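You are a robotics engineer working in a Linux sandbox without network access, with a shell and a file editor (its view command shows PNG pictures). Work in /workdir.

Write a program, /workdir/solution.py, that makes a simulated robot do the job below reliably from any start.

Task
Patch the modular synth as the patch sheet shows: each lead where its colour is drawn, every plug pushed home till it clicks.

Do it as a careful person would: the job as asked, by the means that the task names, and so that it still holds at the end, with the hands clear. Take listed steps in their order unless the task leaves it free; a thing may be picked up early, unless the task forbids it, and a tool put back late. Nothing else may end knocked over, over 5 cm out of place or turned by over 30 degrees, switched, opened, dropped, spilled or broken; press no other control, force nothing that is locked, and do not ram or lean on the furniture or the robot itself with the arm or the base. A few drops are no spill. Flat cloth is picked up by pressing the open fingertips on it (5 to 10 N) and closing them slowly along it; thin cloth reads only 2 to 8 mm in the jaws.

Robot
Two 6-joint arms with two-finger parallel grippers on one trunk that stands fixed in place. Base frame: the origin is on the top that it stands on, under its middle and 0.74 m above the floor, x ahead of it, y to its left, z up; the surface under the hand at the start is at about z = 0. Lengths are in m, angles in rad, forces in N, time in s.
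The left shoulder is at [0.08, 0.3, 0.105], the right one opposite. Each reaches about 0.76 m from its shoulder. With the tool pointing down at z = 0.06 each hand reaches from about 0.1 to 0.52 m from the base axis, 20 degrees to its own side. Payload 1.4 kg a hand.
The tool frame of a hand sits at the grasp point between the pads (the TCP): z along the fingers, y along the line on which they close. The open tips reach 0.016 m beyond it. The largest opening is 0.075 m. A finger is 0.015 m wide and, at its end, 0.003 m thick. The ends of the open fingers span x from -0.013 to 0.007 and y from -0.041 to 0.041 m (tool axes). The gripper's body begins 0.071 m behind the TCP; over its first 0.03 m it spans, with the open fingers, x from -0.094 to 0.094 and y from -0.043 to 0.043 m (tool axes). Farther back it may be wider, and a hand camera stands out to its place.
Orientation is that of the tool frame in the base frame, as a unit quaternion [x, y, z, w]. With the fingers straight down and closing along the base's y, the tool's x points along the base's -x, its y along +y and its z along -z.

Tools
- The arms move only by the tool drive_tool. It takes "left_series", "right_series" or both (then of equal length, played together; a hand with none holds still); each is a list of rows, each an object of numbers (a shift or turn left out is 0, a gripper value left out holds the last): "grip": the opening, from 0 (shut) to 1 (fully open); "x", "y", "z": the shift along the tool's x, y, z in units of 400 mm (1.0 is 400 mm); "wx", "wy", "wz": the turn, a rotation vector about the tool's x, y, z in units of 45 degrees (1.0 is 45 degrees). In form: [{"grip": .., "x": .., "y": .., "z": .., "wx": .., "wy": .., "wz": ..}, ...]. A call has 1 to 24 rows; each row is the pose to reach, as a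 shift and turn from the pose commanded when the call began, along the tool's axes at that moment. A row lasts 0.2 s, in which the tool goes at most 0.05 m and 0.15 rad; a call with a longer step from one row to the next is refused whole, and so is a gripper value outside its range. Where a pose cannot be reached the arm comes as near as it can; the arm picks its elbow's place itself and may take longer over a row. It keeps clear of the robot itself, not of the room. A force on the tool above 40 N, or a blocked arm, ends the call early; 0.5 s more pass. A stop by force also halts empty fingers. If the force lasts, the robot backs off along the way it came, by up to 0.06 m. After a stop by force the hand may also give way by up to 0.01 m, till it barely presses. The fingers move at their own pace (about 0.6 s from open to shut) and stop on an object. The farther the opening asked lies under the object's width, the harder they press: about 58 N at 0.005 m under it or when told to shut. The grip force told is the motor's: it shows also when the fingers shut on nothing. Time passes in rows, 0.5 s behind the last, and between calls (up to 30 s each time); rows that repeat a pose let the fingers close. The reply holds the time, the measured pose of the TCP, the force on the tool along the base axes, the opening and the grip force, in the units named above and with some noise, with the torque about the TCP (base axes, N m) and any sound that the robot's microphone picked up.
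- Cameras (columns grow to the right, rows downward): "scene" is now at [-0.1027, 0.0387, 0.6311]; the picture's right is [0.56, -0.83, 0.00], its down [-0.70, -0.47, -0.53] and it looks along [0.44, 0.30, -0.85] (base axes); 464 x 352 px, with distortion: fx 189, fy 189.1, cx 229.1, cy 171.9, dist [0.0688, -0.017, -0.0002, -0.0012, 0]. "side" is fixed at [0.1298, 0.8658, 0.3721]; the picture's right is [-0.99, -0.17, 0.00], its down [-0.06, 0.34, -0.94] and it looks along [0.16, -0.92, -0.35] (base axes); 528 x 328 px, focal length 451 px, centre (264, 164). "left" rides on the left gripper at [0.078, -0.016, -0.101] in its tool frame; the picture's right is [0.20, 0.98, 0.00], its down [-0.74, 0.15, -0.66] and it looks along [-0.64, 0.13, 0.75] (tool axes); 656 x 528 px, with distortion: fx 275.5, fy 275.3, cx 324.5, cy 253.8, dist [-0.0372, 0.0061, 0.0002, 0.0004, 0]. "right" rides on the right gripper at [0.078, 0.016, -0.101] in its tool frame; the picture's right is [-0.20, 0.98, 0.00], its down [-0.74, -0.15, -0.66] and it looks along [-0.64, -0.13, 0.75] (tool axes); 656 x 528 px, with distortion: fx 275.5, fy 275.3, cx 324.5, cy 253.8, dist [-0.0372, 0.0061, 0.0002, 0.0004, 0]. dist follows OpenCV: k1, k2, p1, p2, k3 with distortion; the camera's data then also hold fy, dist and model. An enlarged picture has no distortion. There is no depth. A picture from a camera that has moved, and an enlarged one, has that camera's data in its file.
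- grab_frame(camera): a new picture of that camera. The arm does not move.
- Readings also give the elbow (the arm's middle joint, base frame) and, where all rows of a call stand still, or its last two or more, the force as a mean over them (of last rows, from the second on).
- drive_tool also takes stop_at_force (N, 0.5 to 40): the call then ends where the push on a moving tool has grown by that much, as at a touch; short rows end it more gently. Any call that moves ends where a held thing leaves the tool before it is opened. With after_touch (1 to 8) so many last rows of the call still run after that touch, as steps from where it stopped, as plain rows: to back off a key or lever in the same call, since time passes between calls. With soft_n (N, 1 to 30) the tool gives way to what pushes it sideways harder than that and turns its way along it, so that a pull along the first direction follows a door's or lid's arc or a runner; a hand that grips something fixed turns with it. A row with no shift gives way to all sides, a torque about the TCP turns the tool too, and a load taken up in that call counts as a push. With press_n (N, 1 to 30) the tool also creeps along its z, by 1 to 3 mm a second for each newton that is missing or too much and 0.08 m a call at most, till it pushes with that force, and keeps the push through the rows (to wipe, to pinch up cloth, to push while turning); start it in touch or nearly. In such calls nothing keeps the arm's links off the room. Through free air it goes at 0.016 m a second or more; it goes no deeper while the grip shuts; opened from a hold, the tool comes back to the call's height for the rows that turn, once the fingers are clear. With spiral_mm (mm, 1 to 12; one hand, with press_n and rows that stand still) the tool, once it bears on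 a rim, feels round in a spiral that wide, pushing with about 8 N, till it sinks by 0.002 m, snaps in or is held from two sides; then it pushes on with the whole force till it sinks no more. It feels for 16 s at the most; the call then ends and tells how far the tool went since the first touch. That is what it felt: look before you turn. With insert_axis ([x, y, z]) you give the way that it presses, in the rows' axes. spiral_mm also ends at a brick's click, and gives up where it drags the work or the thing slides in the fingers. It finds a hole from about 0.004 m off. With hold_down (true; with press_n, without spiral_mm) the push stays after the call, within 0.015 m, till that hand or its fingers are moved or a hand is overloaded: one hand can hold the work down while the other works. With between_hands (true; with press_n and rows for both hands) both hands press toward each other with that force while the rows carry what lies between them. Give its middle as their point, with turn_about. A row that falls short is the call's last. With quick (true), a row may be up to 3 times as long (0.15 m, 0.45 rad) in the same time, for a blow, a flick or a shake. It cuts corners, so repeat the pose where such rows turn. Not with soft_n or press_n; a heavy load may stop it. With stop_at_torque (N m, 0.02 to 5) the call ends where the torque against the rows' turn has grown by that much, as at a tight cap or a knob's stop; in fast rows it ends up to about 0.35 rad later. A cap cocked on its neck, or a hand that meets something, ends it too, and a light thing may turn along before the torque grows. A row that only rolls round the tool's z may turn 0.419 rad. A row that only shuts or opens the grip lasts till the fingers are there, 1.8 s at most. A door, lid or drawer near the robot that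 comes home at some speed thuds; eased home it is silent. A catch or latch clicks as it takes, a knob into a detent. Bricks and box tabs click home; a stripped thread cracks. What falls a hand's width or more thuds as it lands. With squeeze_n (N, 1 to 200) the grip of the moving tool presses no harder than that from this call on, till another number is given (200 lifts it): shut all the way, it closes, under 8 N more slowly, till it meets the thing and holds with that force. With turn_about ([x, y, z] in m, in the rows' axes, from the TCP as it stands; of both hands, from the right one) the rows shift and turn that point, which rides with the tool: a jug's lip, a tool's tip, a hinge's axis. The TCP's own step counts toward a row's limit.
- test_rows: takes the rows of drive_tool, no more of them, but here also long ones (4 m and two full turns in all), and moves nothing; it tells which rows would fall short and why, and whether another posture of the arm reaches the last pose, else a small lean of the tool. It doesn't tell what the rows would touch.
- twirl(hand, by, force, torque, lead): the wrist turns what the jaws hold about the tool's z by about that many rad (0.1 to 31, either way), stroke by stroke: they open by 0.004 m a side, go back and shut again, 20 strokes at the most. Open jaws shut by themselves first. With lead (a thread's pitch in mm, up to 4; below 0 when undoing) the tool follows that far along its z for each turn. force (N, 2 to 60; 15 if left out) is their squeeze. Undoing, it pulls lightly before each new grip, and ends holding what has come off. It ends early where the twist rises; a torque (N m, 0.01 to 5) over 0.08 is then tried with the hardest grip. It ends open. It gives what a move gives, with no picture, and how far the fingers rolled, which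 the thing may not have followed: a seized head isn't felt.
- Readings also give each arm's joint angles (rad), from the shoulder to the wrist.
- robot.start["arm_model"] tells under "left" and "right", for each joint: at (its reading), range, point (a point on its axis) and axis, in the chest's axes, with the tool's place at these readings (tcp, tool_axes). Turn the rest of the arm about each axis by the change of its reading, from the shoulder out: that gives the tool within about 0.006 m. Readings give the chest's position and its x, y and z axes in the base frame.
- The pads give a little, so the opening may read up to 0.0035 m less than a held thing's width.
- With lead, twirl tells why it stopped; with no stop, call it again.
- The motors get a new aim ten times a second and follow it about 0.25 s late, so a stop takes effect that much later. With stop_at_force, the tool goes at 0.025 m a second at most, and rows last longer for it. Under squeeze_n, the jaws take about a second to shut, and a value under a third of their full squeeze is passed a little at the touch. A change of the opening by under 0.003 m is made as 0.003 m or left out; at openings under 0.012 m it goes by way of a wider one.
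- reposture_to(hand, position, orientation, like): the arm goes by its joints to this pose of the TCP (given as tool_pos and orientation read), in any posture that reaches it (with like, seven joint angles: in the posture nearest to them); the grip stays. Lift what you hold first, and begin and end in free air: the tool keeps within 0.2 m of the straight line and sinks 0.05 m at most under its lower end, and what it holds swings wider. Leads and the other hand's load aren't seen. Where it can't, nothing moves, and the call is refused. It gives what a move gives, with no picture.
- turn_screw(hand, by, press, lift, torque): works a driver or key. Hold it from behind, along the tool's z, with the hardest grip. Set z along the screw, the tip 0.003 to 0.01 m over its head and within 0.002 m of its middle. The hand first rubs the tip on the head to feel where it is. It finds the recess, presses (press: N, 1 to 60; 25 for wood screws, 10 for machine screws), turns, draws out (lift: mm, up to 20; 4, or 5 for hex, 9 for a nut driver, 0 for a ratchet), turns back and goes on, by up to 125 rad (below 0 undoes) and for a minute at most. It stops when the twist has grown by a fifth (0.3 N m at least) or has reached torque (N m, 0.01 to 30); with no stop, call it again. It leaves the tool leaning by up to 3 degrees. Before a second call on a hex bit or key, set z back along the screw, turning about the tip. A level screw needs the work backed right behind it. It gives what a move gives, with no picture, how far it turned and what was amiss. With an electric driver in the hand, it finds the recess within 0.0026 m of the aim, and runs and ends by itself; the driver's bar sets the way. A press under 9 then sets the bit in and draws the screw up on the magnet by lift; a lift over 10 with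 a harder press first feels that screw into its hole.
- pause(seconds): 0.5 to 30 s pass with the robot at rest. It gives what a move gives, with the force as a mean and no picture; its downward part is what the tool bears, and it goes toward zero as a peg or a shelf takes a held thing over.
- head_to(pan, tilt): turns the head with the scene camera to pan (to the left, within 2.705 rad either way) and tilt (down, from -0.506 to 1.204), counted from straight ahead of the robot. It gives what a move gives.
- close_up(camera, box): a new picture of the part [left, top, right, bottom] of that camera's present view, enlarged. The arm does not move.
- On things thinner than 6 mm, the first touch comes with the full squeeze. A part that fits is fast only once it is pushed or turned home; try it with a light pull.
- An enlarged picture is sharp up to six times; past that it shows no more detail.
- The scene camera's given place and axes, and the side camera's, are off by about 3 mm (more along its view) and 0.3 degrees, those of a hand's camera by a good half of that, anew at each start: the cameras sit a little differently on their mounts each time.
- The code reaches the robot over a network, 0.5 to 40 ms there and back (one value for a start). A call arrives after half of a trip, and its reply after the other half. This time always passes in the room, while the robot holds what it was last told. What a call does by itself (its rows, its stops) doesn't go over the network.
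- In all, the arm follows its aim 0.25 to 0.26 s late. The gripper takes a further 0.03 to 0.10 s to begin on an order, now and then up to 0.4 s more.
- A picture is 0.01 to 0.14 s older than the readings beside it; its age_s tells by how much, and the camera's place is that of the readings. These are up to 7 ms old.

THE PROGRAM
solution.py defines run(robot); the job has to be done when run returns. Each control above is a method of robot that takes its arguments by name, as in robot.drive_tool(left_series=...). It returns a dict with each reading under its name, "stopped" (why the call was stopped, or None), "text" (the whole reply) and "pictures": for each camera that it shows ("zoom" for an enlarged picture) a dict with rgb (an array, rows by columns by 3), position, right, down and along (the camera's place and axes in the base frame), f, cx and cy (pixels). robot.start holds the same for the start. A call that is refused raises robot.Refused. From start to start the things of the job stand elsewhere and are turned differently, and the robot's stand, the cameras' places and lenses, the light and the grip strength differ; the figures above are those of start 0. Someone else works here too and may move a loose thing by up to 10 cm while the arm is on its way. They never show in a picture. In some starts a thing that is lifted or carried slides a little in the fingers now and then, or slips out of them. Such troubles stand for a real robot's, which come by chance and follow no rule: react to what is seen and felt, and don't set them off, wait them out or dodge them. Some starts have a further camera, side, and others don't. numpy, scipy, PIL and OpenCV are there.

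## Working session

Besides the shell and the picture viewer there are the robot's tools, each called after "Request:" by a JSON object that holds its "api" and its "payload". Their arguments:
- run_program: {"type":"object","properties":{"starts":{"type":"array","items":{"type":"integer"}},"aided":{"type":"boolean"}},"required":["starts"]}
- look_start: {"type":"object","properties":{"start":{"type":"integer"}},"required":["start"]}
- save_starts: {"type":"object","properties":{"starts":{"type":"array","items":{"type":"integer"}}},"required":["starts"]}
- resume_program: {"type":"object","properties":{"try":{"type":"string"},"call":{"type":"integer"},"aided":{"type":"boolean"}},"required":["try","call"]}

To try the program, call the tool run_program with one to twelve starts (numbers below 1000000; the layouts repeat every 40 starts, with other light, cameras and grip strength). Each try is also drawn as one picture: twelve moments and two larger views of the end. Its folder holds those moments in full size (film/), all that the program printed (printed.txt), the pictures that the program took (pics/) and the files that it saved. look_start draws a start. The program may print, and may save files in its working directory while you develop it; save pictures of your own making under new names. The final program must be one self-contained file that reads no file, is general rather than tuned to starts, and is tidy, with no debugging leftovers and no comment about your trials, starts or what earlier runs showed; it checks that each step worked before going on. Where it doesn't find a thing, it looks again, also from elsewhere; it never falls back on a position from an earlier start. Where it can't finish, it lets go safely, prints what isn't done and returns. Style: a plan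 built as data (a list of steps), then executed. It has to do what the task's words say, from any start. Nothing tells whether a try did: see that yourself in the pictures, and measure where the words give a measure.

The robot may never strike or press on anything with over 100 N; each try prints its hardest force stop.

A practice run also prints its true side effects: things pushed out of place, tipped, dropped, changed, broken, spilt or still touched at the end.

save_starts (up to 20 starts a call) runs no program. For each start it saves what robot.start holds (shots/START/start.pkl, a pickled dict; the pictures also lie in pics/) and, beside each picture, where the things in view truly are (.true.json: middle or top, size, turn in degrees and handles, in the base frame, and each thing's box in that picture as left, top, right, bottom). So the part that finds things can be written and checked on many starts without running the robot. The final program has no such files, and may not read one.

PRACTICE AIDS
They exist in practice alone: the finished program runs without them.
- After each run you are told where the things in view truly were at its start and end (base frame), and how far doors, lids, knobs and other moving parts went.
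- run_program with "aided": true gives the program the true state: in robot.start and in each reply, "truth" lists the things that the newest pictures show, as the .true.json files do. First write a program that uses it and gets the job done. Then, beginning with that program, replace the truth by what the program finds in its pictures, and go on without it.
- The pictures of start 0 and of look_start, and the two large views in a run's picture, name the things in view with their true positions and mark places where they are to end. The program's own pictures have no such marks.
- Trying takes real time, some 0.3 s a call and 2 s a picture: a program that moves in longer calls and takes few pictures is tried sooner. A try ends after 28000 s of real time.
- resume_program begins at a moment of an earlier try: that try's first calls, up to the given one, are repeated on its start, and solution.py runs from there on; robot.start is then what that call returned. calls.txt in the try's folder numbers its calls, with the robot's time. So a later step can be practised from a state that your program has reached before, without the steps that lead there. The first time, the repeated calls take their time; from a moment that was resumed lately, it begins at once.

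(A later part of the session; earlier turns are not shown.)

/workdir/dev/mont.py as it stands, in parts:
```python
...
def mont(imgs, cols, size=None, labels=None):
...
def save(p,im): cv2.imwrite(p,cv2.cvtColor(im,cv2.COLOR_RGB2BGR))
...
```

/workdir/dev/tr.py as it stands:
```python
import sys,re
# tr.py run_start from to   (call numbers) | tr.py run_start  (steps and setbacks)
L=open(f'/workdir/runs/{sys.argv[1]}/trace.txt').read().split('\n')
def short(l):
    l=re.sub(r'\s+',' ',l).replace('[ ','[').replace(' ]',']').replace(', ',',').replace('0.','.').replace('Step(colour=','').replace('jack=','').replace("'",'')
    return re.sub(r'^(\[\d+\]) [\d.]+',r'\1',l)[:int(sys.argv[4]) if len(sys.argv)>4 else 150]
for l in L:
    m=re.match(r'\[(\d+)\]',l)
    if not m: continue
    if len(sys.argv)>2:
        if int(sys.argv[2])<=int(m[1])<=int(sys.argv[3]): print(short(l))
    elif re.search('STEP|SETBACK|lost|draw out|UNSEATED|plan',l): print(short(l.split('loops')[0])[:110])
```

Request:
{"api": "run_program", "payload": {"starts": [15]}}

```text
start 15: the program ran to its end; ended at 47 s after 48 calls; force stops 0; side effects: modular green lead b is still touched; picture: runs/035_start15/film.png
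truly, at the start (base frame, m): yellow synth lead middle [0.252, 0.346, 0.003]; yellow patch plug middle [0.201, 0.254, 0.006], turned 150.0 degrees; yellow patch plug middle [0.236, 0.241, 0.006], turned 175.0 degrees; red synth lead middle [0.232, 0.026, 0.004]; red patch plug middle [0.184, 0.12, 0.006], turned 21.0 degrees; red patch plug middle [0.21, 0.129, 0.006], turned 19.0 degrees; blue synth lead middle [0.288, 0.039, 0.003]; blue patch plug middle [0.285, 0.145, 0.006], turned 16.0 degrees; blue patch plug middle [0.321, 0.136, 0.006], turned 147.0 degrees; green synth lead middle [0.286, 0.323, 0.003]; green patch plug middle [0.287, 0.217, 0.006], turned -175.0 degrees; green patch plug middle [0.323, 0.225, 0.006], turned -169.0 degrees; sequencer knob middle [0.443, 0.27, 0.103], turned to 135.0 degrees (shut 0.0, open 270.0); oscillator knob middle [0.442, 0.215, 0.103], turned to 0.0 degrees (shut 0.0, open 270.0); black piano key middle [0.448, -0.27, 0.014], turned -89.0 degrees; black piano key middle [0.443, -0.229, 0.014], turned -90.0 degrees
truly, at the end (base frame, m): yellow synth lead middle [0.307, 0.302, 0.007]; yellow patch plug middle [0.203, 0.253, 0.006], turned 128.0 degrees; yellow patch plug middle [0.261, 0.213, 0.008], turned 180.0 degrees; red synth lead middle [0.232, 0.026, 0.004]; red patch plug middle [0.184, 0.12, 0.006], turned 21.0 degrees; red patch plug middle [0.21, 0.129, 0.006], turned 19.0 degrees; blue synth lead middle [0.288, 0.039, 0.003]; blue patch plug middle [0.285, 0.145, 0.006], turned 16.0 degrees; blue patch plug middle [0.321, 0.136, 0.006], turned 147.0 degrees; green synth lead middle [0.331, 0.206, 0.101]; green patch plug middle [0.261, 0.187, 0.006], turned 154.0 degrees; green patch plug middle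 [0.299, 0.085, 0.182], turned 152.0 degrees; wobbler knob middle [0.44, 0.103, 0.103], turned to 135.0 degrees (shut 0.0, open 270.0); output knob middle [0.439, 0.047, 0.103], turned to 0.0 degrees (shut 0.0, open 270.0); filter knob middle [0.441, 0.159, 0.103], turned to 270.0 degrees (shut 0.0, open 270.0); white piano key middle [0.306, -0.111, 0.008], turned -90.0 degrees
truly, parts that move: sequencer knob turns from 0 (shut) to 270 (open) degrees: 135 at the start, 135 to 135 on the way, 135 at the end; oscillator knob turns from 0 (shut) to 270 (open) degrees: 0 at the start, 0 to 0 on the way, 0 at the end; filter knob turns from 0 (shut) to 270 (open) degrees: 270 at the start, 270 to 270 on the way, 270 at the end; wobbler knob turns from 0 (shut) to 270 (open) degrees: 135 at the start, 135 to 135 on the way, 135 at the end; output knob turns from 0 (shut) to 270 (open) degrees: 0 at the start, 0 to 0 on the way, 0 at the end
TEST every row is in reach
TEST every row is in reach
TEST every row is in reach
time_s: 47.0
left_tool_pos: [0.2928, 0.0938, 0.1972]
left_orientation: [0.814, 0.357, -0.053, 0.455]
left_ft_force: [-0.3, -0.3, -0.2]
left_ft_torque: [-0.03, 0.04, -0.02]
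left_gripper_width: 0.0103
left_grip_force: 51.0
left_joint angles: [0.559, -0.538, 0.0, 2.227, 0.637, 1.009, -1.506]
left_elbow: [-0.038, 0.361, 0.3322]
right_tool_pos: [0.2419, 0.0311, 0.2109]
right_orientation: [-0.121, 0.701, 0.575, 0.403]
right_ft_force: [-1.1, -0.4, -0.6]
right_ft_torque: [-0.01, -0.02, 0.03]
right_gripper_width: 0.0183
right_grip_force: 0.2
right_joint angles: [0.876, -0.417, 0.0, 2.641, -0.639, 1.316, 0.785]
right_elbow: [0.004, -0.3672, 0.3461]
right joints allow a turn about the tool's z of: [1.222, -2.793]
chest position: [-0.0, -0.0, 0.1049]
chest axes: [[1.0, 0.0, 0.0], [0.0, 1.0, 0.0], [0.0, 0.0, 1.0]]
head pan, tilt: [0.12, 0.901]
stops so far: 1
stopped in row 5 (right hand): the arm was blocked; the commanded pose is now the measured one
[[-2.58 -1.54  0.03 -1.54  0.03 -2.06]
 [ 3.02  2.06  3.05  1.54  3.11  2.06]]
{'x': -0.05586746942319129, 'y': 0.09457847849851787, 'z': 0.051441747767853666, 'wx': 0.011549507475074192, 'wy': -0.026803754888585465, 'wz': -0.00020656904168073485} 5
~~~~~~~~^^^^^^^^^^^^^^^^^^^^^^^^^^^^^^^^^^^^^^^^^^^^^^^^^^^
  File "solution.py", line 1182, in take
    arm.move(aim(plug, away) @ deeper, step=0.01)
    ~~~~~~~~^^^^^^^^^^^^^^^^^^^^^^^^^^^^^^^^^^^^^
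  File "solution.py", line 731, in move
    self.follow(self.line(target, step))
    ~~~~~~~~~~~^^^^^^^^^^^^^^^^^^^^^^^^^
  File "solution.py", line 697, in follow
    lead = self.stride(path[begun + 1:i + 1])
  File "solution.py", line 680, in stride
    reply = self.drive(as_rows(poses[i], poses[i + 1:i + 25]))
  File "solution.py", line 1520, in drive
    raise KeyError("end")
KeyError: 'end'
```

```bash
cd /workdir/dev; cp sol_034.py ../solution.py; ls ../runs/035_start15/pics | tail -8; python3 - <<'EOF'
import glob,cv2
from mont import *
P='/workdir/runs/035_start15/'
fs=[sorted(glob.glob(P+f'pics/*_{c}.png'))[-1] for c in ('scene','left','right')]
save('v/a.png',mont([cv2.imread(f)[:,:,::-1] for f in fs],3,(640,500)))
EOF
python3 tr.py 034_start15 0 5000 170 | grep -B4 "SETBACK.*blocked" | grep -E "watch right|right \[|SETB" | cut -c1-130 | sed 's/stops so far.*//' | head -40
```

```text
049_zoom.json
049_zoom.png
052_scene.json
052_scene.png
053_left.json
053_left.png
054_right.json
054_right.png
[39] right [.253 .007 .185] err [-3.5,1.0,-1.7] F [.0,-1.6,.9] w .0183
[40] <006> watch right .0 .0 [.381 -.613 -.156] [. . .] in tool [-5.5 -2.5 7.8]
[41] <007> watch right .47 .73 [-26.1 18.7 6.] [. -. .] in tool [-25.5 63. 75.3]
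[42] SETBACK green filter out the right arm was stopped: stopped in row 5 (right hand): the arm was blocked; the commanded pose is
[180] right [.259 .007 .184] err [2.1,.4,-2.4] F [.1,.1,1.4] w .0183 
[181] <022> watch right .0 .0 [.353 -.368 -.418] [. . .] in tool [-.9 3. 69.]
[182] <023> watch right .44 .67 [-3.3 15.9 57.2] [-. . -.] in tool [-16.8 68.4 68.5]
[183] SETBACK green filter out the right arm was stopped: stopped in row 5 (right hand): the arm was blocked; the commanded pose i
[259] right [.26 .007 .185] err [-.6,.4,-2.1] F [.0,.5,1.4] w .0183 
[260] <030> watch right .42 .36 [-2.2 48.5 -3.5] [. -. -.] in tool [18. 16.5 112.1]
[261] SETBACK green filter out the right arm was stopped: stopped in row 5 (right hand): the arm was blocked; the commanded pose i
[321] right [.262 .008 .19] err [3.7,-.6,.4] F [-.1,-.5,.7] w .0183 
[322] <036> watch right .14 .19 [-5.9 24.1 -17.2] [-24. 13. -27.] in tool [27.3 2.4 87.4]
[323] <037> watch right .51 .8 [-37.9 8.7 49.9] [4. -2. 5.] in tool [-6.2 64.3 59.1]
[324] SETBACK blue filter cutoff the right arm was stopped: stopped in row 5 (right hand): the arm was blocked; the commanded pose
[389] right [.259 .008 .192] err [1.3,-.0,3.4] F [.6,-1.4,2.2] w .0183 
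[390] <043> watch right .11 .01 [2. -9.5 6.5] [. -. -.] in tool [-5.3 -1.7 62.5]
[391] <044> watch right .52 .79 [-36.1 12. 52.7] [4. -2. 5.] in tool [-6.9 61.9 64.1]
[392] SETBACK blue filter cutoff the right arm was stopped: stopped in row 5 (right hand): the arm was blocked; the commanded pose
[532] right [.256 .009 .192] err [-.8,-.1,1.7] F [.7,-.5,2.2] w .0183 
[533] <058> watch right .23 .21 [.5 -6.8 2.4] [-. . .] in tool [-3.5 -2.6 65.2]
[534] <059> watch right .48 .84 [-37.1 1.9 55.1] [-4. 2. -5.] in tool [-11.4 64. 63.3]
[535] SETBACK blue filter cutoff the right arm was stopped: stopped in row 5 (right hand): the arm was blocked; the commanded pose
[603] right [.253 .008 .19] err [-1.4,-.1,-.3] F [-.4,-.7,1.2] w .0183 
[604] <065> watch right .11 .06 [4. -11. 5.2] [-4. 2. -5.] in tool [-1.6 -3. 63.4]
[605] <066> watch right .52 .84 [-29.7 14.1 58.1] [-. . -.] in tool [-18.5 63.7 69.7]
[606] SETBACK blue wobbler sine the right arm was stopped: stopped in row 5 (right hand): the arm was blocked; the commanded pose 
[676] right [.259 .009 .191] err [-.5,-.9,1.7] F [.8,-.2,2.0] w .0183 
[677] <072> watch right .43 .29 [1. 13.2 -12.9] [-2. 11. -23.] in tool [14.5 -7. 83.6]
[678] SETBACK blue wobbler sine the right arm was stopped: stopped in row 3 (right hand): the arm was blocked; the commanded pose 
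[739] right [.259 .006 .193] err [-.4,-.7,2.0] F [-.5,-.2,1.4] w .0183 
[740] <078> watch right .16 .22 [-9.9 24.2 -3.2] [-17. 9. -19.] in tool [17.6 1. 88.1]
[741] <079> watch right .51 .77 [-28.3 17.2 57.8] [. -. -.] in tool [-16.6 62.3 73.8]
[742] SETBACK blue wobbler sine the right arm was stopped: stopped in row 5 (right hand): the arm was blocked; the commanded pose 
[811] right [.258 .008 .193] err [.9,-.4,.9] F [1.1,-1.2,1.6] w .0183 
[812] <085> watch right .14 .14 [1.6 3.7 -6.] [9. -5. 1.] in tool [6.6 -4.3 74.4]
[813] <086> watch right .51 .67 [-3.2 15.1 57.4] [-4. 2. -5.] in tool [-15.2 64.1 69.8]
[814] SETBACK blue wobbler sine the right arm was stopped: stopped in row 4 (right hand): the arm was blocked; the commanded pose 
[871] right [.246 .012 .176] err [-1.5,-.2,-.0] F [-.1,.1,1.4] w .0183 
[872] <092> watch right .0 .0 [.1 -1.7 1.7] [. . .] in tool [-3. -.3 69.9]
```

View /workdir/dev/v/a.png

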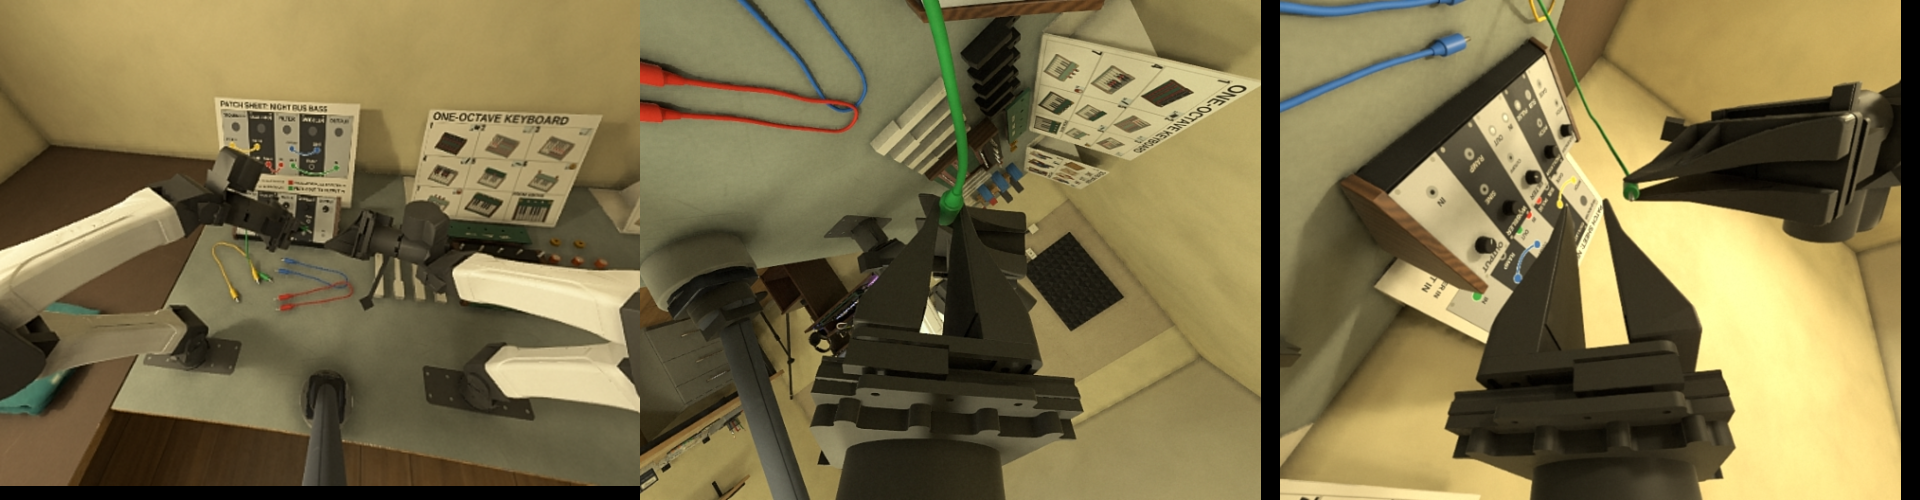

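```bash
cd /workdir; tail -5 runs/035_start15/calls.txt; cat > solution.py <<'EOF'
import numpy as np
def show(tag, r):
    print(tag, r["time_s"], r["right_tool_pos"], "F", r["right_ft_force"], "q", r["right_joint angles"], (r["stopped"] or "")[:70])
def go(robot, d, n, still=1):
    rows = [dict(zip("xyz", (np.array(d) / 400 * min(1, (i + 1) / n)).tolist())) for i in range(n + still)]
    show(f"{d} {n}+{still}", robot.drive_tool(right_series=rows))
def run(robot):
    go(robot, (0, 0, 0), 3)
    go(robot, (-3, 10, 0), 2)
    go(robot, (-3, 10, 0), 2, 0)
    go(robot, (0, 0, 0), 3)
    go(robot, (-3, 10, 0), 2, 4)
    robot.grab_frame(camera="right")
    go(robot, (0, 0, -20), 2)
    go(robot, (0, -30, 0), 3)
    go(robot, (0, 0, 15), 3)
    go(robot, (0, 30, 0), 3)
    go(robot, (0, 0, -40), 3)
    go(robot, (0, 30, 0), 3)
    go(robot, (-20, 0, 0), 3)
    go(robot, (20, 0, 0), 3)
EOF
```

```text
44 45.0 s test_rows
45 47.0 s drive_tool
46 47.0 s grab_frame
47 47.1 s grab_frame
48 47.1 s grab_frame
```

Request:
{"api": "resume_program", "payload": {"try": "035_start15", "call": 45}}

```text
start 15: the program ran to its end; ended at 67 s after 14 calls; force stops 0; side effects: modular green lead b is still touched; picture: runs/036_start15/film.png
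truly, at the start (base frame, m): yellow synth lead middle [0.252, 0.346, 0.003]; yellow patch plug middle [0.201, 0.254, 0.006], turned 150.0 degrees; yellow patch plug middle [0.236, 0.241, 0.006], turned 175.0 degrees; red synth lead middle [0.232, 0.026, 0.004]; red patch plug middle [0.184, 0.12, 0.006], turned 21.0 degrees; red patch plug middle [0.21, 0.129, 0.006], turned 19.0 degrees; blue synth lead middle [0.288, 0.039, 0.003]; blue patch plug middle [0.285, 0.145, 0.006], turned 16.0 degrees; blue patch plug middle [0.321, 0.136, 0.006], turned 147.0 degrees; green synth lead middle [0.286, 0.323, 0.003]; green patch plug middle [0.287, 0.217, 0.006], turned -175.0 degrees; green patch plug middle [0.323, 0.225, 0.006], turned -169.0 degrees; sequencer knob middle [0.443, 0.27, 0.103], turned to 135.0 degrees (shut 0.0, open 270.0); oscillator knob middle [0.442, 0.215, 0.103], turned to 0.0 degrees (shut 0.0, open 270.0); black piano key middle [0.448, -0.27, 0.014], turned -89.0 degrees; black piano key middle [0.443, -0.229, 0.014], turned -90.0 degrees
truly, at the end (base frame, m): yellow synth lead middle [0.307, 0.302, 0.007]; yellow patch plug middle [0.203, 0.253, 0.006], turned 128.0 degrees; yellow patch plug middle [0.261, 0.213, 0.008], turned 180.0 degrees; red synth lead middle [0.232, 0.026, 0.004]; red patch plug middle [0.184, 0.12, 0.006], turned 21.0 degrees; red patch plug middle [0.21, 0.129, 0.006], turned 19.0 degrees; blue synth lead middle [0.288, 0.039, 0.003]; blue patch plug middle [0.285, 0.145, 0.006], turned 16.0 degrees; blue patch plug middle [0.321, 0.136, 0.006], turned 147.0 degrees; green synth lead middle [0.331, 0.206, 0.101]; green patch plug middle [0.261, 0.187, 0.006], turned 154.0 degrees; green patch plug middle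 [0.299, 0.085, 0.182], turned 152.0 degrees; wobbler knob middle [0.44, 0.103, 0.103], turned to 135.0 degrees (shut 0.0, open 270.0); output knob middle [0.439, 0.047, 0.103], turned to 0.0 degrees (shut 0.0, open 270.0); filter knob middle [0.441, 0.159, 0.103], turned to 270.0 degrees (shut 0.0, open 270.0); white piano key middle [0.306, -0.111, 0.008], turned -90.0 degrees
truly, parts that move: sequencer knob turns from 0 (shut) to 270 (open) degrees: 135 at the start, 135 to 135 on the way, 135 at the end; oscillator knob turns from 0 (shut) to 270 (open) degrees: 0 at the start, 0 to 0 on the way, 0 at the end; filter knob turns from 0 (shut) to 270 (open) degrees: 270 at the start, 270 to 270 on the way, 270 at the end; wobbler knob turns from 0 (shut) to 270 (open) degrees: 135 at the start, 135 to 135 on the way, 135 at the end; output knob turns from 0 (shut) to 270 (open) degrees: 0 at the start, 0 to 0 on the way, 0 at the end
(0, 0, 0) 3+1 48.8 [0.2416, 0.0313, 0.2112] F [-0.3, -0.1, -0.4] q [0.878, -0.417, 0.0, 2.641, -0.637, 1.316, 0.785] stopped in row 4 (right hand): the arm was blocked; the commanded pose
(-3, 10, 0) 2+1 50.5 [0.2371, 0.0319, 0.2106] F [0.1, -0.6, -0.3] q [0.888, -0.429, 0.0, 2.637, -0.613, 1.318, 0.787] stopped in row 3 (right hand): the arm was blocked; the commanded pose
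(-3, 10, 0) 2+0 51.9 [0.2324, 0.0328, 0.2084] F [0.0, -0.7, -0.6] q [0.901, -0.436, 0.0, 2.635, -0.585, 1.319, 0.791] stopped in row 2 (right hand): the arm was blocked; the commanded pose
(0, 0, 0) 3+1 53.8 [0.2325, 0.0325, 0.2085] F [1.2, 0.0, 0.2] q [0.899, -0.438, 0.0, 2.635, -0.585, 1.319, 0.791] stopped in row 4 (right hand): the arm was blocked; the commanded pose
(-3, 10, 0) 2+4 56.0 [0.2285, 0.0332, 0.2072] F [0.2, -0.5, -0.3] q [0.911, -0.445, 0.0, 2.632, -0.56, 1.321, 0.792] stopped in row 6 (right hand): the arm was blocked; the commanded pose
(0, 0, -20) 2+1 57.2 [0.224, 0.0206, 0.2175] F [0.7, 2.6, 1.3] q [0.899, -0.531, 0.0, 2.656, -0.525, 1.323, 0.792] 
(0, -30, 0) 3+1 58.5 [0.2396, 0.0067, 0.192] F [-0.9, 1.3, 1.9] q [0.796, -0.483, 0.0, 2.716, -0.604, 1.222, 0.792] 
(0, 0, 15) 3+1 59.8 [0.2428, 0.014, 0.1749] F [-1.0, -2.4, 0.2] q [0.801, -0.403, 0.0, 2.717, -0.649, 1.216, 0.792] 
(0, 30, 0) 3+1 61.7 [0.2257, 0.0265, 0.1967] F [-0.3, -0.7, -0.1] q [0.892, -0.456, 0.0, 2.669, -0.571, 1.292, 0.794] stopped in row 4 (right hand): the arm was blocked; the commanded pose
(0, 0, -40) 3+1 63.0 [0.2142, -0.0049, 0.2106] F [0.8, 1.8, 1.5] q [0.841, -0.663, 0.0, 2.724, -0.45, 1.255, 0.796] 
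(0, 30, 0) 3+1 64.3 [0.1914, -0.0002, 0.2123] F [0.5, 0.0, -1.9] q [0.941, -0.717, 0.0, 2.698, -0.332, 1.33, 0.798] 
(-20, 0, 0) 3+1 65.7 [0.205, -0.0056, 0.2319] F [-1.7, -0.6, -1.5] q [0.88, -0.723, 0.0, 2.639, -0.286, 1.293, 0.798] 
(20, 0, 0) 3+1 67.0 [0.1923, 0.001, 0.2219] F [1.6, 0.8, 1.7] q [0.942, -0.717, 0.0, 2.656, -0.284, 1.332, 0.798]
```

```bash
cd /workdir; ls; wc -l src/*.py; cat src/e_arm.py
```

```text
dev
pics
runs
shots
solution.py
src
start0
  170 src/a_base.py
  151 src/b_panel.py
  129 src/c_plug.py
   90 src/d_table.py
  250 src/e_arm.py
  644 src/f_job.py
   74 src/z_debug.py
 1508 total
# ---------------------------------------------------------------- the arms

JOINTS = [0, 1, 3, 4, 5, 6]
FRICTION_LAG = np.array([8, 13, 18, 22, 14, 13]) * 1e-3
FULL_OPENING = 0.075
GRASP = np.array([0.002, 0, 0.012])
FINGERTIP = 0.0175
SILHOUETTE = np.array([(0, -8, 17), (0, 8, 17), (18, -29, -66), (18, 29, -66), (18, -30, -105), (18, 30, -105)]) * MM
LEAD_REACH = 0.29
SPARE = 0.07
STRIDE, TENSION = 0.045, 6.0
BOWS = sorted((np.array([a, b, c]) for a in (0, -0.15, -0.35, 0.15) for b in (0, -0.15, -0.35, 0.2)
               for c in (0, -0.3, 0.3)), key=norm)


class Setback(Exception):
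    """A step didn't work; the text tells what was seen or felt."""


def as_rows(origin, poses):
    steps = [inv(origin) @ M for M in poses]
    return [dict(zip(("x", "y", "z", "wx", "wy", "wz"), np.r_[M[:3, 3] / 0.4, rotvec(M[:3, :3]) / (np.pi / 4)].tolist()))
            for M in steps]


class Arm:
    """One arm with its camera. Its joints trail their aim by a lag that is learned and allowed for."""

    def __init__(self, job, name):
        self.job, self.name = job, name
        self.side = 1 if name == "left" else -1
        start = job.reply
        model, chest = start["arm_model"][name], np.array(start["chest position"])
        self.zero = np.array(model["at"])[JOINTS]
        self.limits = np.array(model["range"])[JOINTS].T
        self.pivots = np.array(model["point"])[JOINTS] + chest
        self.axes = np.array([unit(model["axis"][j]) for j in JOINTS])
        self.home = pose(Rotation.from_matrix(np.array(model["tool_axes"]).T).as_matrix(), model["tcp"] + chest)
        self.mount = np.array([0.0777, -0.016 * self.side, -0.1006])
        self.first_view = Picture(start["pictures"][name])
        self.first_pose = self.pose()
        self.camera_error = self.first_view.position - apply(self.first_pose, self.mount)
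        self.cast = self.first_view.table_colour()
        self.lag = np.c_[np.zeros(6), FRICTION_LAG]
        self.doubt = np.tile(np.diag([0.015, 0.005]) ** 2, (6, 1, 1))
        self.aim = self.joints()

    def pose(self):
        reply = self.job.reply
        return pose(Rotation.from_quat(reply[self.name + "_orientation"]).as_matrix(), reply[self.name + "_tool_pos"])

    def opening(self):
        return self.job.reply[self.name + "_gripper_width"]

    def force(self):
        return np.array(self.job.reply[self.name + "_ft_force"])

    def load(self):
        return norm(self.force())

    def joints(self):
        return self.solve(self.pose(), np.array(self.job.reply[self.name + "_joint angles"])[JOINTS])[0]

    def forward(self, q, with_axes=False):
        M, pivots, axes_ = np.eye(4), [], []
        for pivot, axis, angle in zip(self.pivots, self.axes, q - self.zero):
            pivots.append(apply(M, pivot))
            axes_.append(M[:3, :3] @ axis)
            M = M @ pose(rot(axis * angle), pivot, pivot)
        return (M @ self.home, np.array(pivots), np.array(axes_)) if with_axes else M @ self.home

    def solve(self, M, q):
        """Joint angles near q for the pose M, and how far they keep from their limits (below 0: out of reach)."""
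        for _ in range(30):
            now, pivots, axes_ = self.forward(q, True)
            error = np.r_[M[:3, 3] - now[:3, 3], 0.2 * rotvec(M[:3, :3] @ now[:3, :3].T)]
            if norm(error) < 2e-5:
                break
            J = np.r_[np.cross(axes_, now[:3, 3] - pivots).T, 0.2 * axes_.T]
            dq = J.T @ np.linalg.solve(J @ J.T + 1e-5 * np.eye(6), error)
            q = q + dq * min(1, 0.4 / abs(dq).max())
        q = np.r_[q[:5], (q[5] + np.pi) % (2 * np.pi) - np.pi]
        return q, min((q - self.limits[0]).min(), (self.limits[1] - q).min()) if norm(error) < 1e-3 else -1.0

    def reach(self, M):
        return max((self.solve(M, self.zero + change) for change in (0, np.array([0, -0.5, 0.7, -1.5, 0, 0]))),
                   key=lambda solution: solution[1])

    def nearest(self, M, q):
        """Joint angles well within their limits that keep the grasp point at its place in M and give up some turn."""
        def error(angles):
            now = self.forward(angles)
            return np.r_[(apply(M, GRASP) - apply(now, GRASP)) / MM, 30 * rotvec(M[:3, :3] @ now[:3, :3].T), 6 * (angles - q)]

        low, high = self.limits + [[SPARE], [-SPARE]]
        fit = least_squares(error, np.clip(q, low + 1e-4, high - 1e-4), bounds=(low, high), max_nfev=30)
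        if norm(fit.fun[:6]) > 12:
            raise Setback(f"a pose is out of the {self.name} arm's reach")
        return fit.x

    def may_take(self, q):
        """Whether the robot's own check, which knows its body, lets the arm go to these joint angles."""
        path = np.linspace(self.joints(), q, 9)[1:]
        rows = as_rows(self.forward(self.aim), [self.forward(q) for q in path])
        with suppress(self.job.robot.Refused):
            return f"{len(rows)} (row" not in self.job.robot.test_rows(**{self.name + "_series": rows})["text"]
        return False

    def drive(self, rows, **options):
        """After a stop, the robot takes the measured poses of both arms as their aims."""
        reply = self.job.call("drive_tool", **{self.name + "_series": rows}, **options)
        self.job.heard += "".join(line for line in reply["text"].splitlines() if line.startswith("heard"))
        if reply["stopped"]:
            for arm in (self.job.left, self.job.right):
                arm.aim = arm.joints()
                arm.doubt[:, 0, 0] += 0.005 ** 2
        return reply

    def push(self, by, force):
        """Go this way, given in the tool's axes, or only till the force is reached. Tells whether it was."""
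        n = round(norm(by) / 0.006)
        self.aim = self.solve(self.forward(self.aim) @ pose(np.eye(3), by), self.aim)[0]
        rows = [dict(zip("xyz", (by / 0.4 * (i + 1) / n).tolist())) for i in range(n)]
        return bool(self.drive(rows, stop_at_force=force)["stopped"])

    def stride(self, path):
        """Go through these joint angles; tells how far each joint's aim then leads it, from -1 to 1."""
        q = self.joints()
        lead = np.clip((self.aim - q - self.lag[:, 0]) / self.lag[:, 1], -1, 1)
        poses = [self.forward(self.aim)]
        for next_q in path:
            lead, q = np.clip(lead + 10 * (next_q - q) / self.lag[:, 1], -1, 1), next_q
            self.aim = q + self.lag[:, 0] + lead * self.lag[:, 1]
            A, B = poses[-1], self.forward(self.aim)
            distance, angle = apart(A, B)
            n = int(max(distance / 0.045, angle / 0.13)) + 1
            poses += [between(A, B, (i + 1) / n) for i in range(n)]
        poses += poses[-1:]
        for i in range(0, len(poses) - 1, 24):
            reply = self.drive(as_rows(poses[i], poses[i + 1:i + 25]))
            if reply["stopped"]:
                raise Setback(f"the {self.name} arm was stopped: {reply['stopped']}")
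            if "out of reach" in reply["text"] and apart(self.pose(), poses[:i + 25][-1])[0] > 0.02:
                self.aim = self.joints() + self.lag[:, 0] + lead * self.lag[:, 1]
                return 0 * lead
        return lead

    def follow(self, path, span=STRIDE):
        """Go through these joint angles `span` at a time, and step back where something holds the hand."""
        path = [self.joints(), *path]
        marks = np.array([apply(self.forward(q), [GRASP, self.mount]) for q in path])
        begun = 0
        for i in range(1, len(path)):
            if i + 1 < len(path) and norm(marks[i + 1] - marks[begun], axis=1).max() < span:
                continue
            before = self.load()
            lead = self.stride(path[begun + 1:i + 1])
            deflection = apply(self.pose(), GRASP) - marks[i, 0]
            if self.load() > max(TENSION, before - 1) and deflection @ unit(self.force()) > 0.007:
                self.job.trace(self, path[i])  #D
                self.job.snap()  #D
                self.stride(path[max(begun - 1, 0):i][::-1])
                raise Setback(f"something holds the {self.name} hand back")
            begun = i
        self.job.trace(self, path[-1])  #D
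        self.learn_lag(lead, norm(path[-1] - path[0]))

    def learn_lag(self, lead, travelled):
        """A Kalman step on each joint's offset and friction lag, from where the joint came to rest."""
        self.doubt += np.diag([0.006, 0.003]) ** 2 * min(travelled + 0.1, 1)
        for j, seen in enumerate(self.aim - self.joints()):
            if abs(lead[j]) == 1:
                h = np.array([1, lead[j]])
                gain = self.doubt[j] @ h / (h @ self.doubt[j] @ h + 0.004 ** 2)
                self.lag[j] += gain * (seen - h @ self.lag[j])
                self.doubt[j] -= np.outer(gain, h @ self.doubt[j])
        self.lag[:, 1] = np.clip(self.lag[:, 1], 0.5 * FRICTION_LAG, 2 * FRICTION_LAG)

    def line(self, target, step):
        """Joint angles along the straight line to this pose."""
        now, path = self.pose(), [self.joints()]
        distance, angle = apart(now, target)
        n = int(max(distance / step, angle / 0.09)) + 1
        for i in range(n):
            M = between(now, target, (i + 1) / n)
            q, margin = self.solve(M, path[-1])
            path.append(q if margin > SPARE else self.nearest(M, path[-1]))
        return path[1:]

    def move(self, target, step=0.015):
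        self.follow(self.line(target, step))

    def shift(self, by):
        self.move(shifted(self.pose(), by))

    def touch(self, target, step):
        """Go toward a pose that may lie a little inside something."""
        path = self.line(target, step)
        self.stride(path)
        self.job.trace(self, path[-1])  #D

    def travel(self, target, anchor=None, span=STRIDE):
        """Go to this pose by the joints, bowing the way as far as it takes to keep clear and a lead slack."""
        first, (last, margin) = self.joints(), self.reach(target)
        if margin < 0:
            raise Setback(f"a pose is out of the {self.name} arm's reach")
        distance, angle = apart(self.pose(), target)
        n = int(max(distance / 0.03, angle / 0.1, abs(last - first).max() / 0.11)) + 2
        t = np.linspace(0, 1, n + 1)[:, None]
        routes = []
        for bow in BOWS:
            path = first + (last - first) * t + np.sin(np.pi * t) * np.r_[0, bow, 0, 0]
            path[1:] = np.clip(path[1:], self.limits[0] + SPARE, self.limits[1] - SPARE)
            poses = [self.forward(q) for q in path]
            room = np.array([min(self.job.clearance(self, M, self.opening()),
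                                 1 if anchor is None else LEAD_REACH + 0.03 - norm(M[:3, 3] - anchor)) for M in poses])
            wanted = np.minimum(0.03, np.minimum(room[0] + 0.04 * t[:, 0], room[-1] + 0.04 * (1 - t[:, 0])) - 0.002)
            routes.append(((room - wanted).min(), path))
            if routes[-1][0] >= 0:
                break
        self.job.note("route", self.name, len(routes), round(max(r[0] for r in routes), 3))  #D
        self.follow(max(routes, key=lambda route: route[0])[1][1:], span)

    def grip(self, opening):
        """Open or shut the fingers; tells where they came to rest."""
        self.drive([{"grip": opening / FULL_OPENING}] * 2)
        self.doubt[:, 0, 0] += 0.005 ** 2
        self.job.note("grip", self.name, opening, self.opening())  #D
        return self.opening()

    def view(self):
        picture = Picture(self.job.robot.grab_frame(camera=self.name)["pictures"][self.name], self.cast, self.camera_error)
        picture.leave_out(apply(self.pose(), SILHOUETTE))
        return picture

    def close_view(self, point, radius):
        point = apply(self.first_pose @ inv(self.pose()), point)
        return Picture(self.job.close_up(self.name, self.first_view, point, radius), self.cast, self.camera_error)

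    def hull(self, opening):
        """Balls (x, y, z, radius) in the tool frame that cover the fingers, and balls for the rest of the hand."""
        half = opening / MM / 2
        fingers = [(x, side * (half + y), z, r) for side in (-1, 1) for x, y, z, r in (
            (0, 1, 12, 5), (-22, 3, -4, 7), (-41, 6, -21, 9), (-60, 9, -38, 10), (0, 4, -14, 8), (2, 14, -44, 14))]
        body = [(x, y, z, 16) for x, z in ((-74, -60), (-78, -86), (-38, -60), (10, -62)) for y in (-32, 0, 32)]
        body += [(0, 0, z, 40) for z in (-110, -150, -190)]
        body += [(85, -16 * self.side, -105, 18), (55, -11 * self.side, -85, 10)]
        return np.array(fingers) * MM, np.array(body) * MM
```

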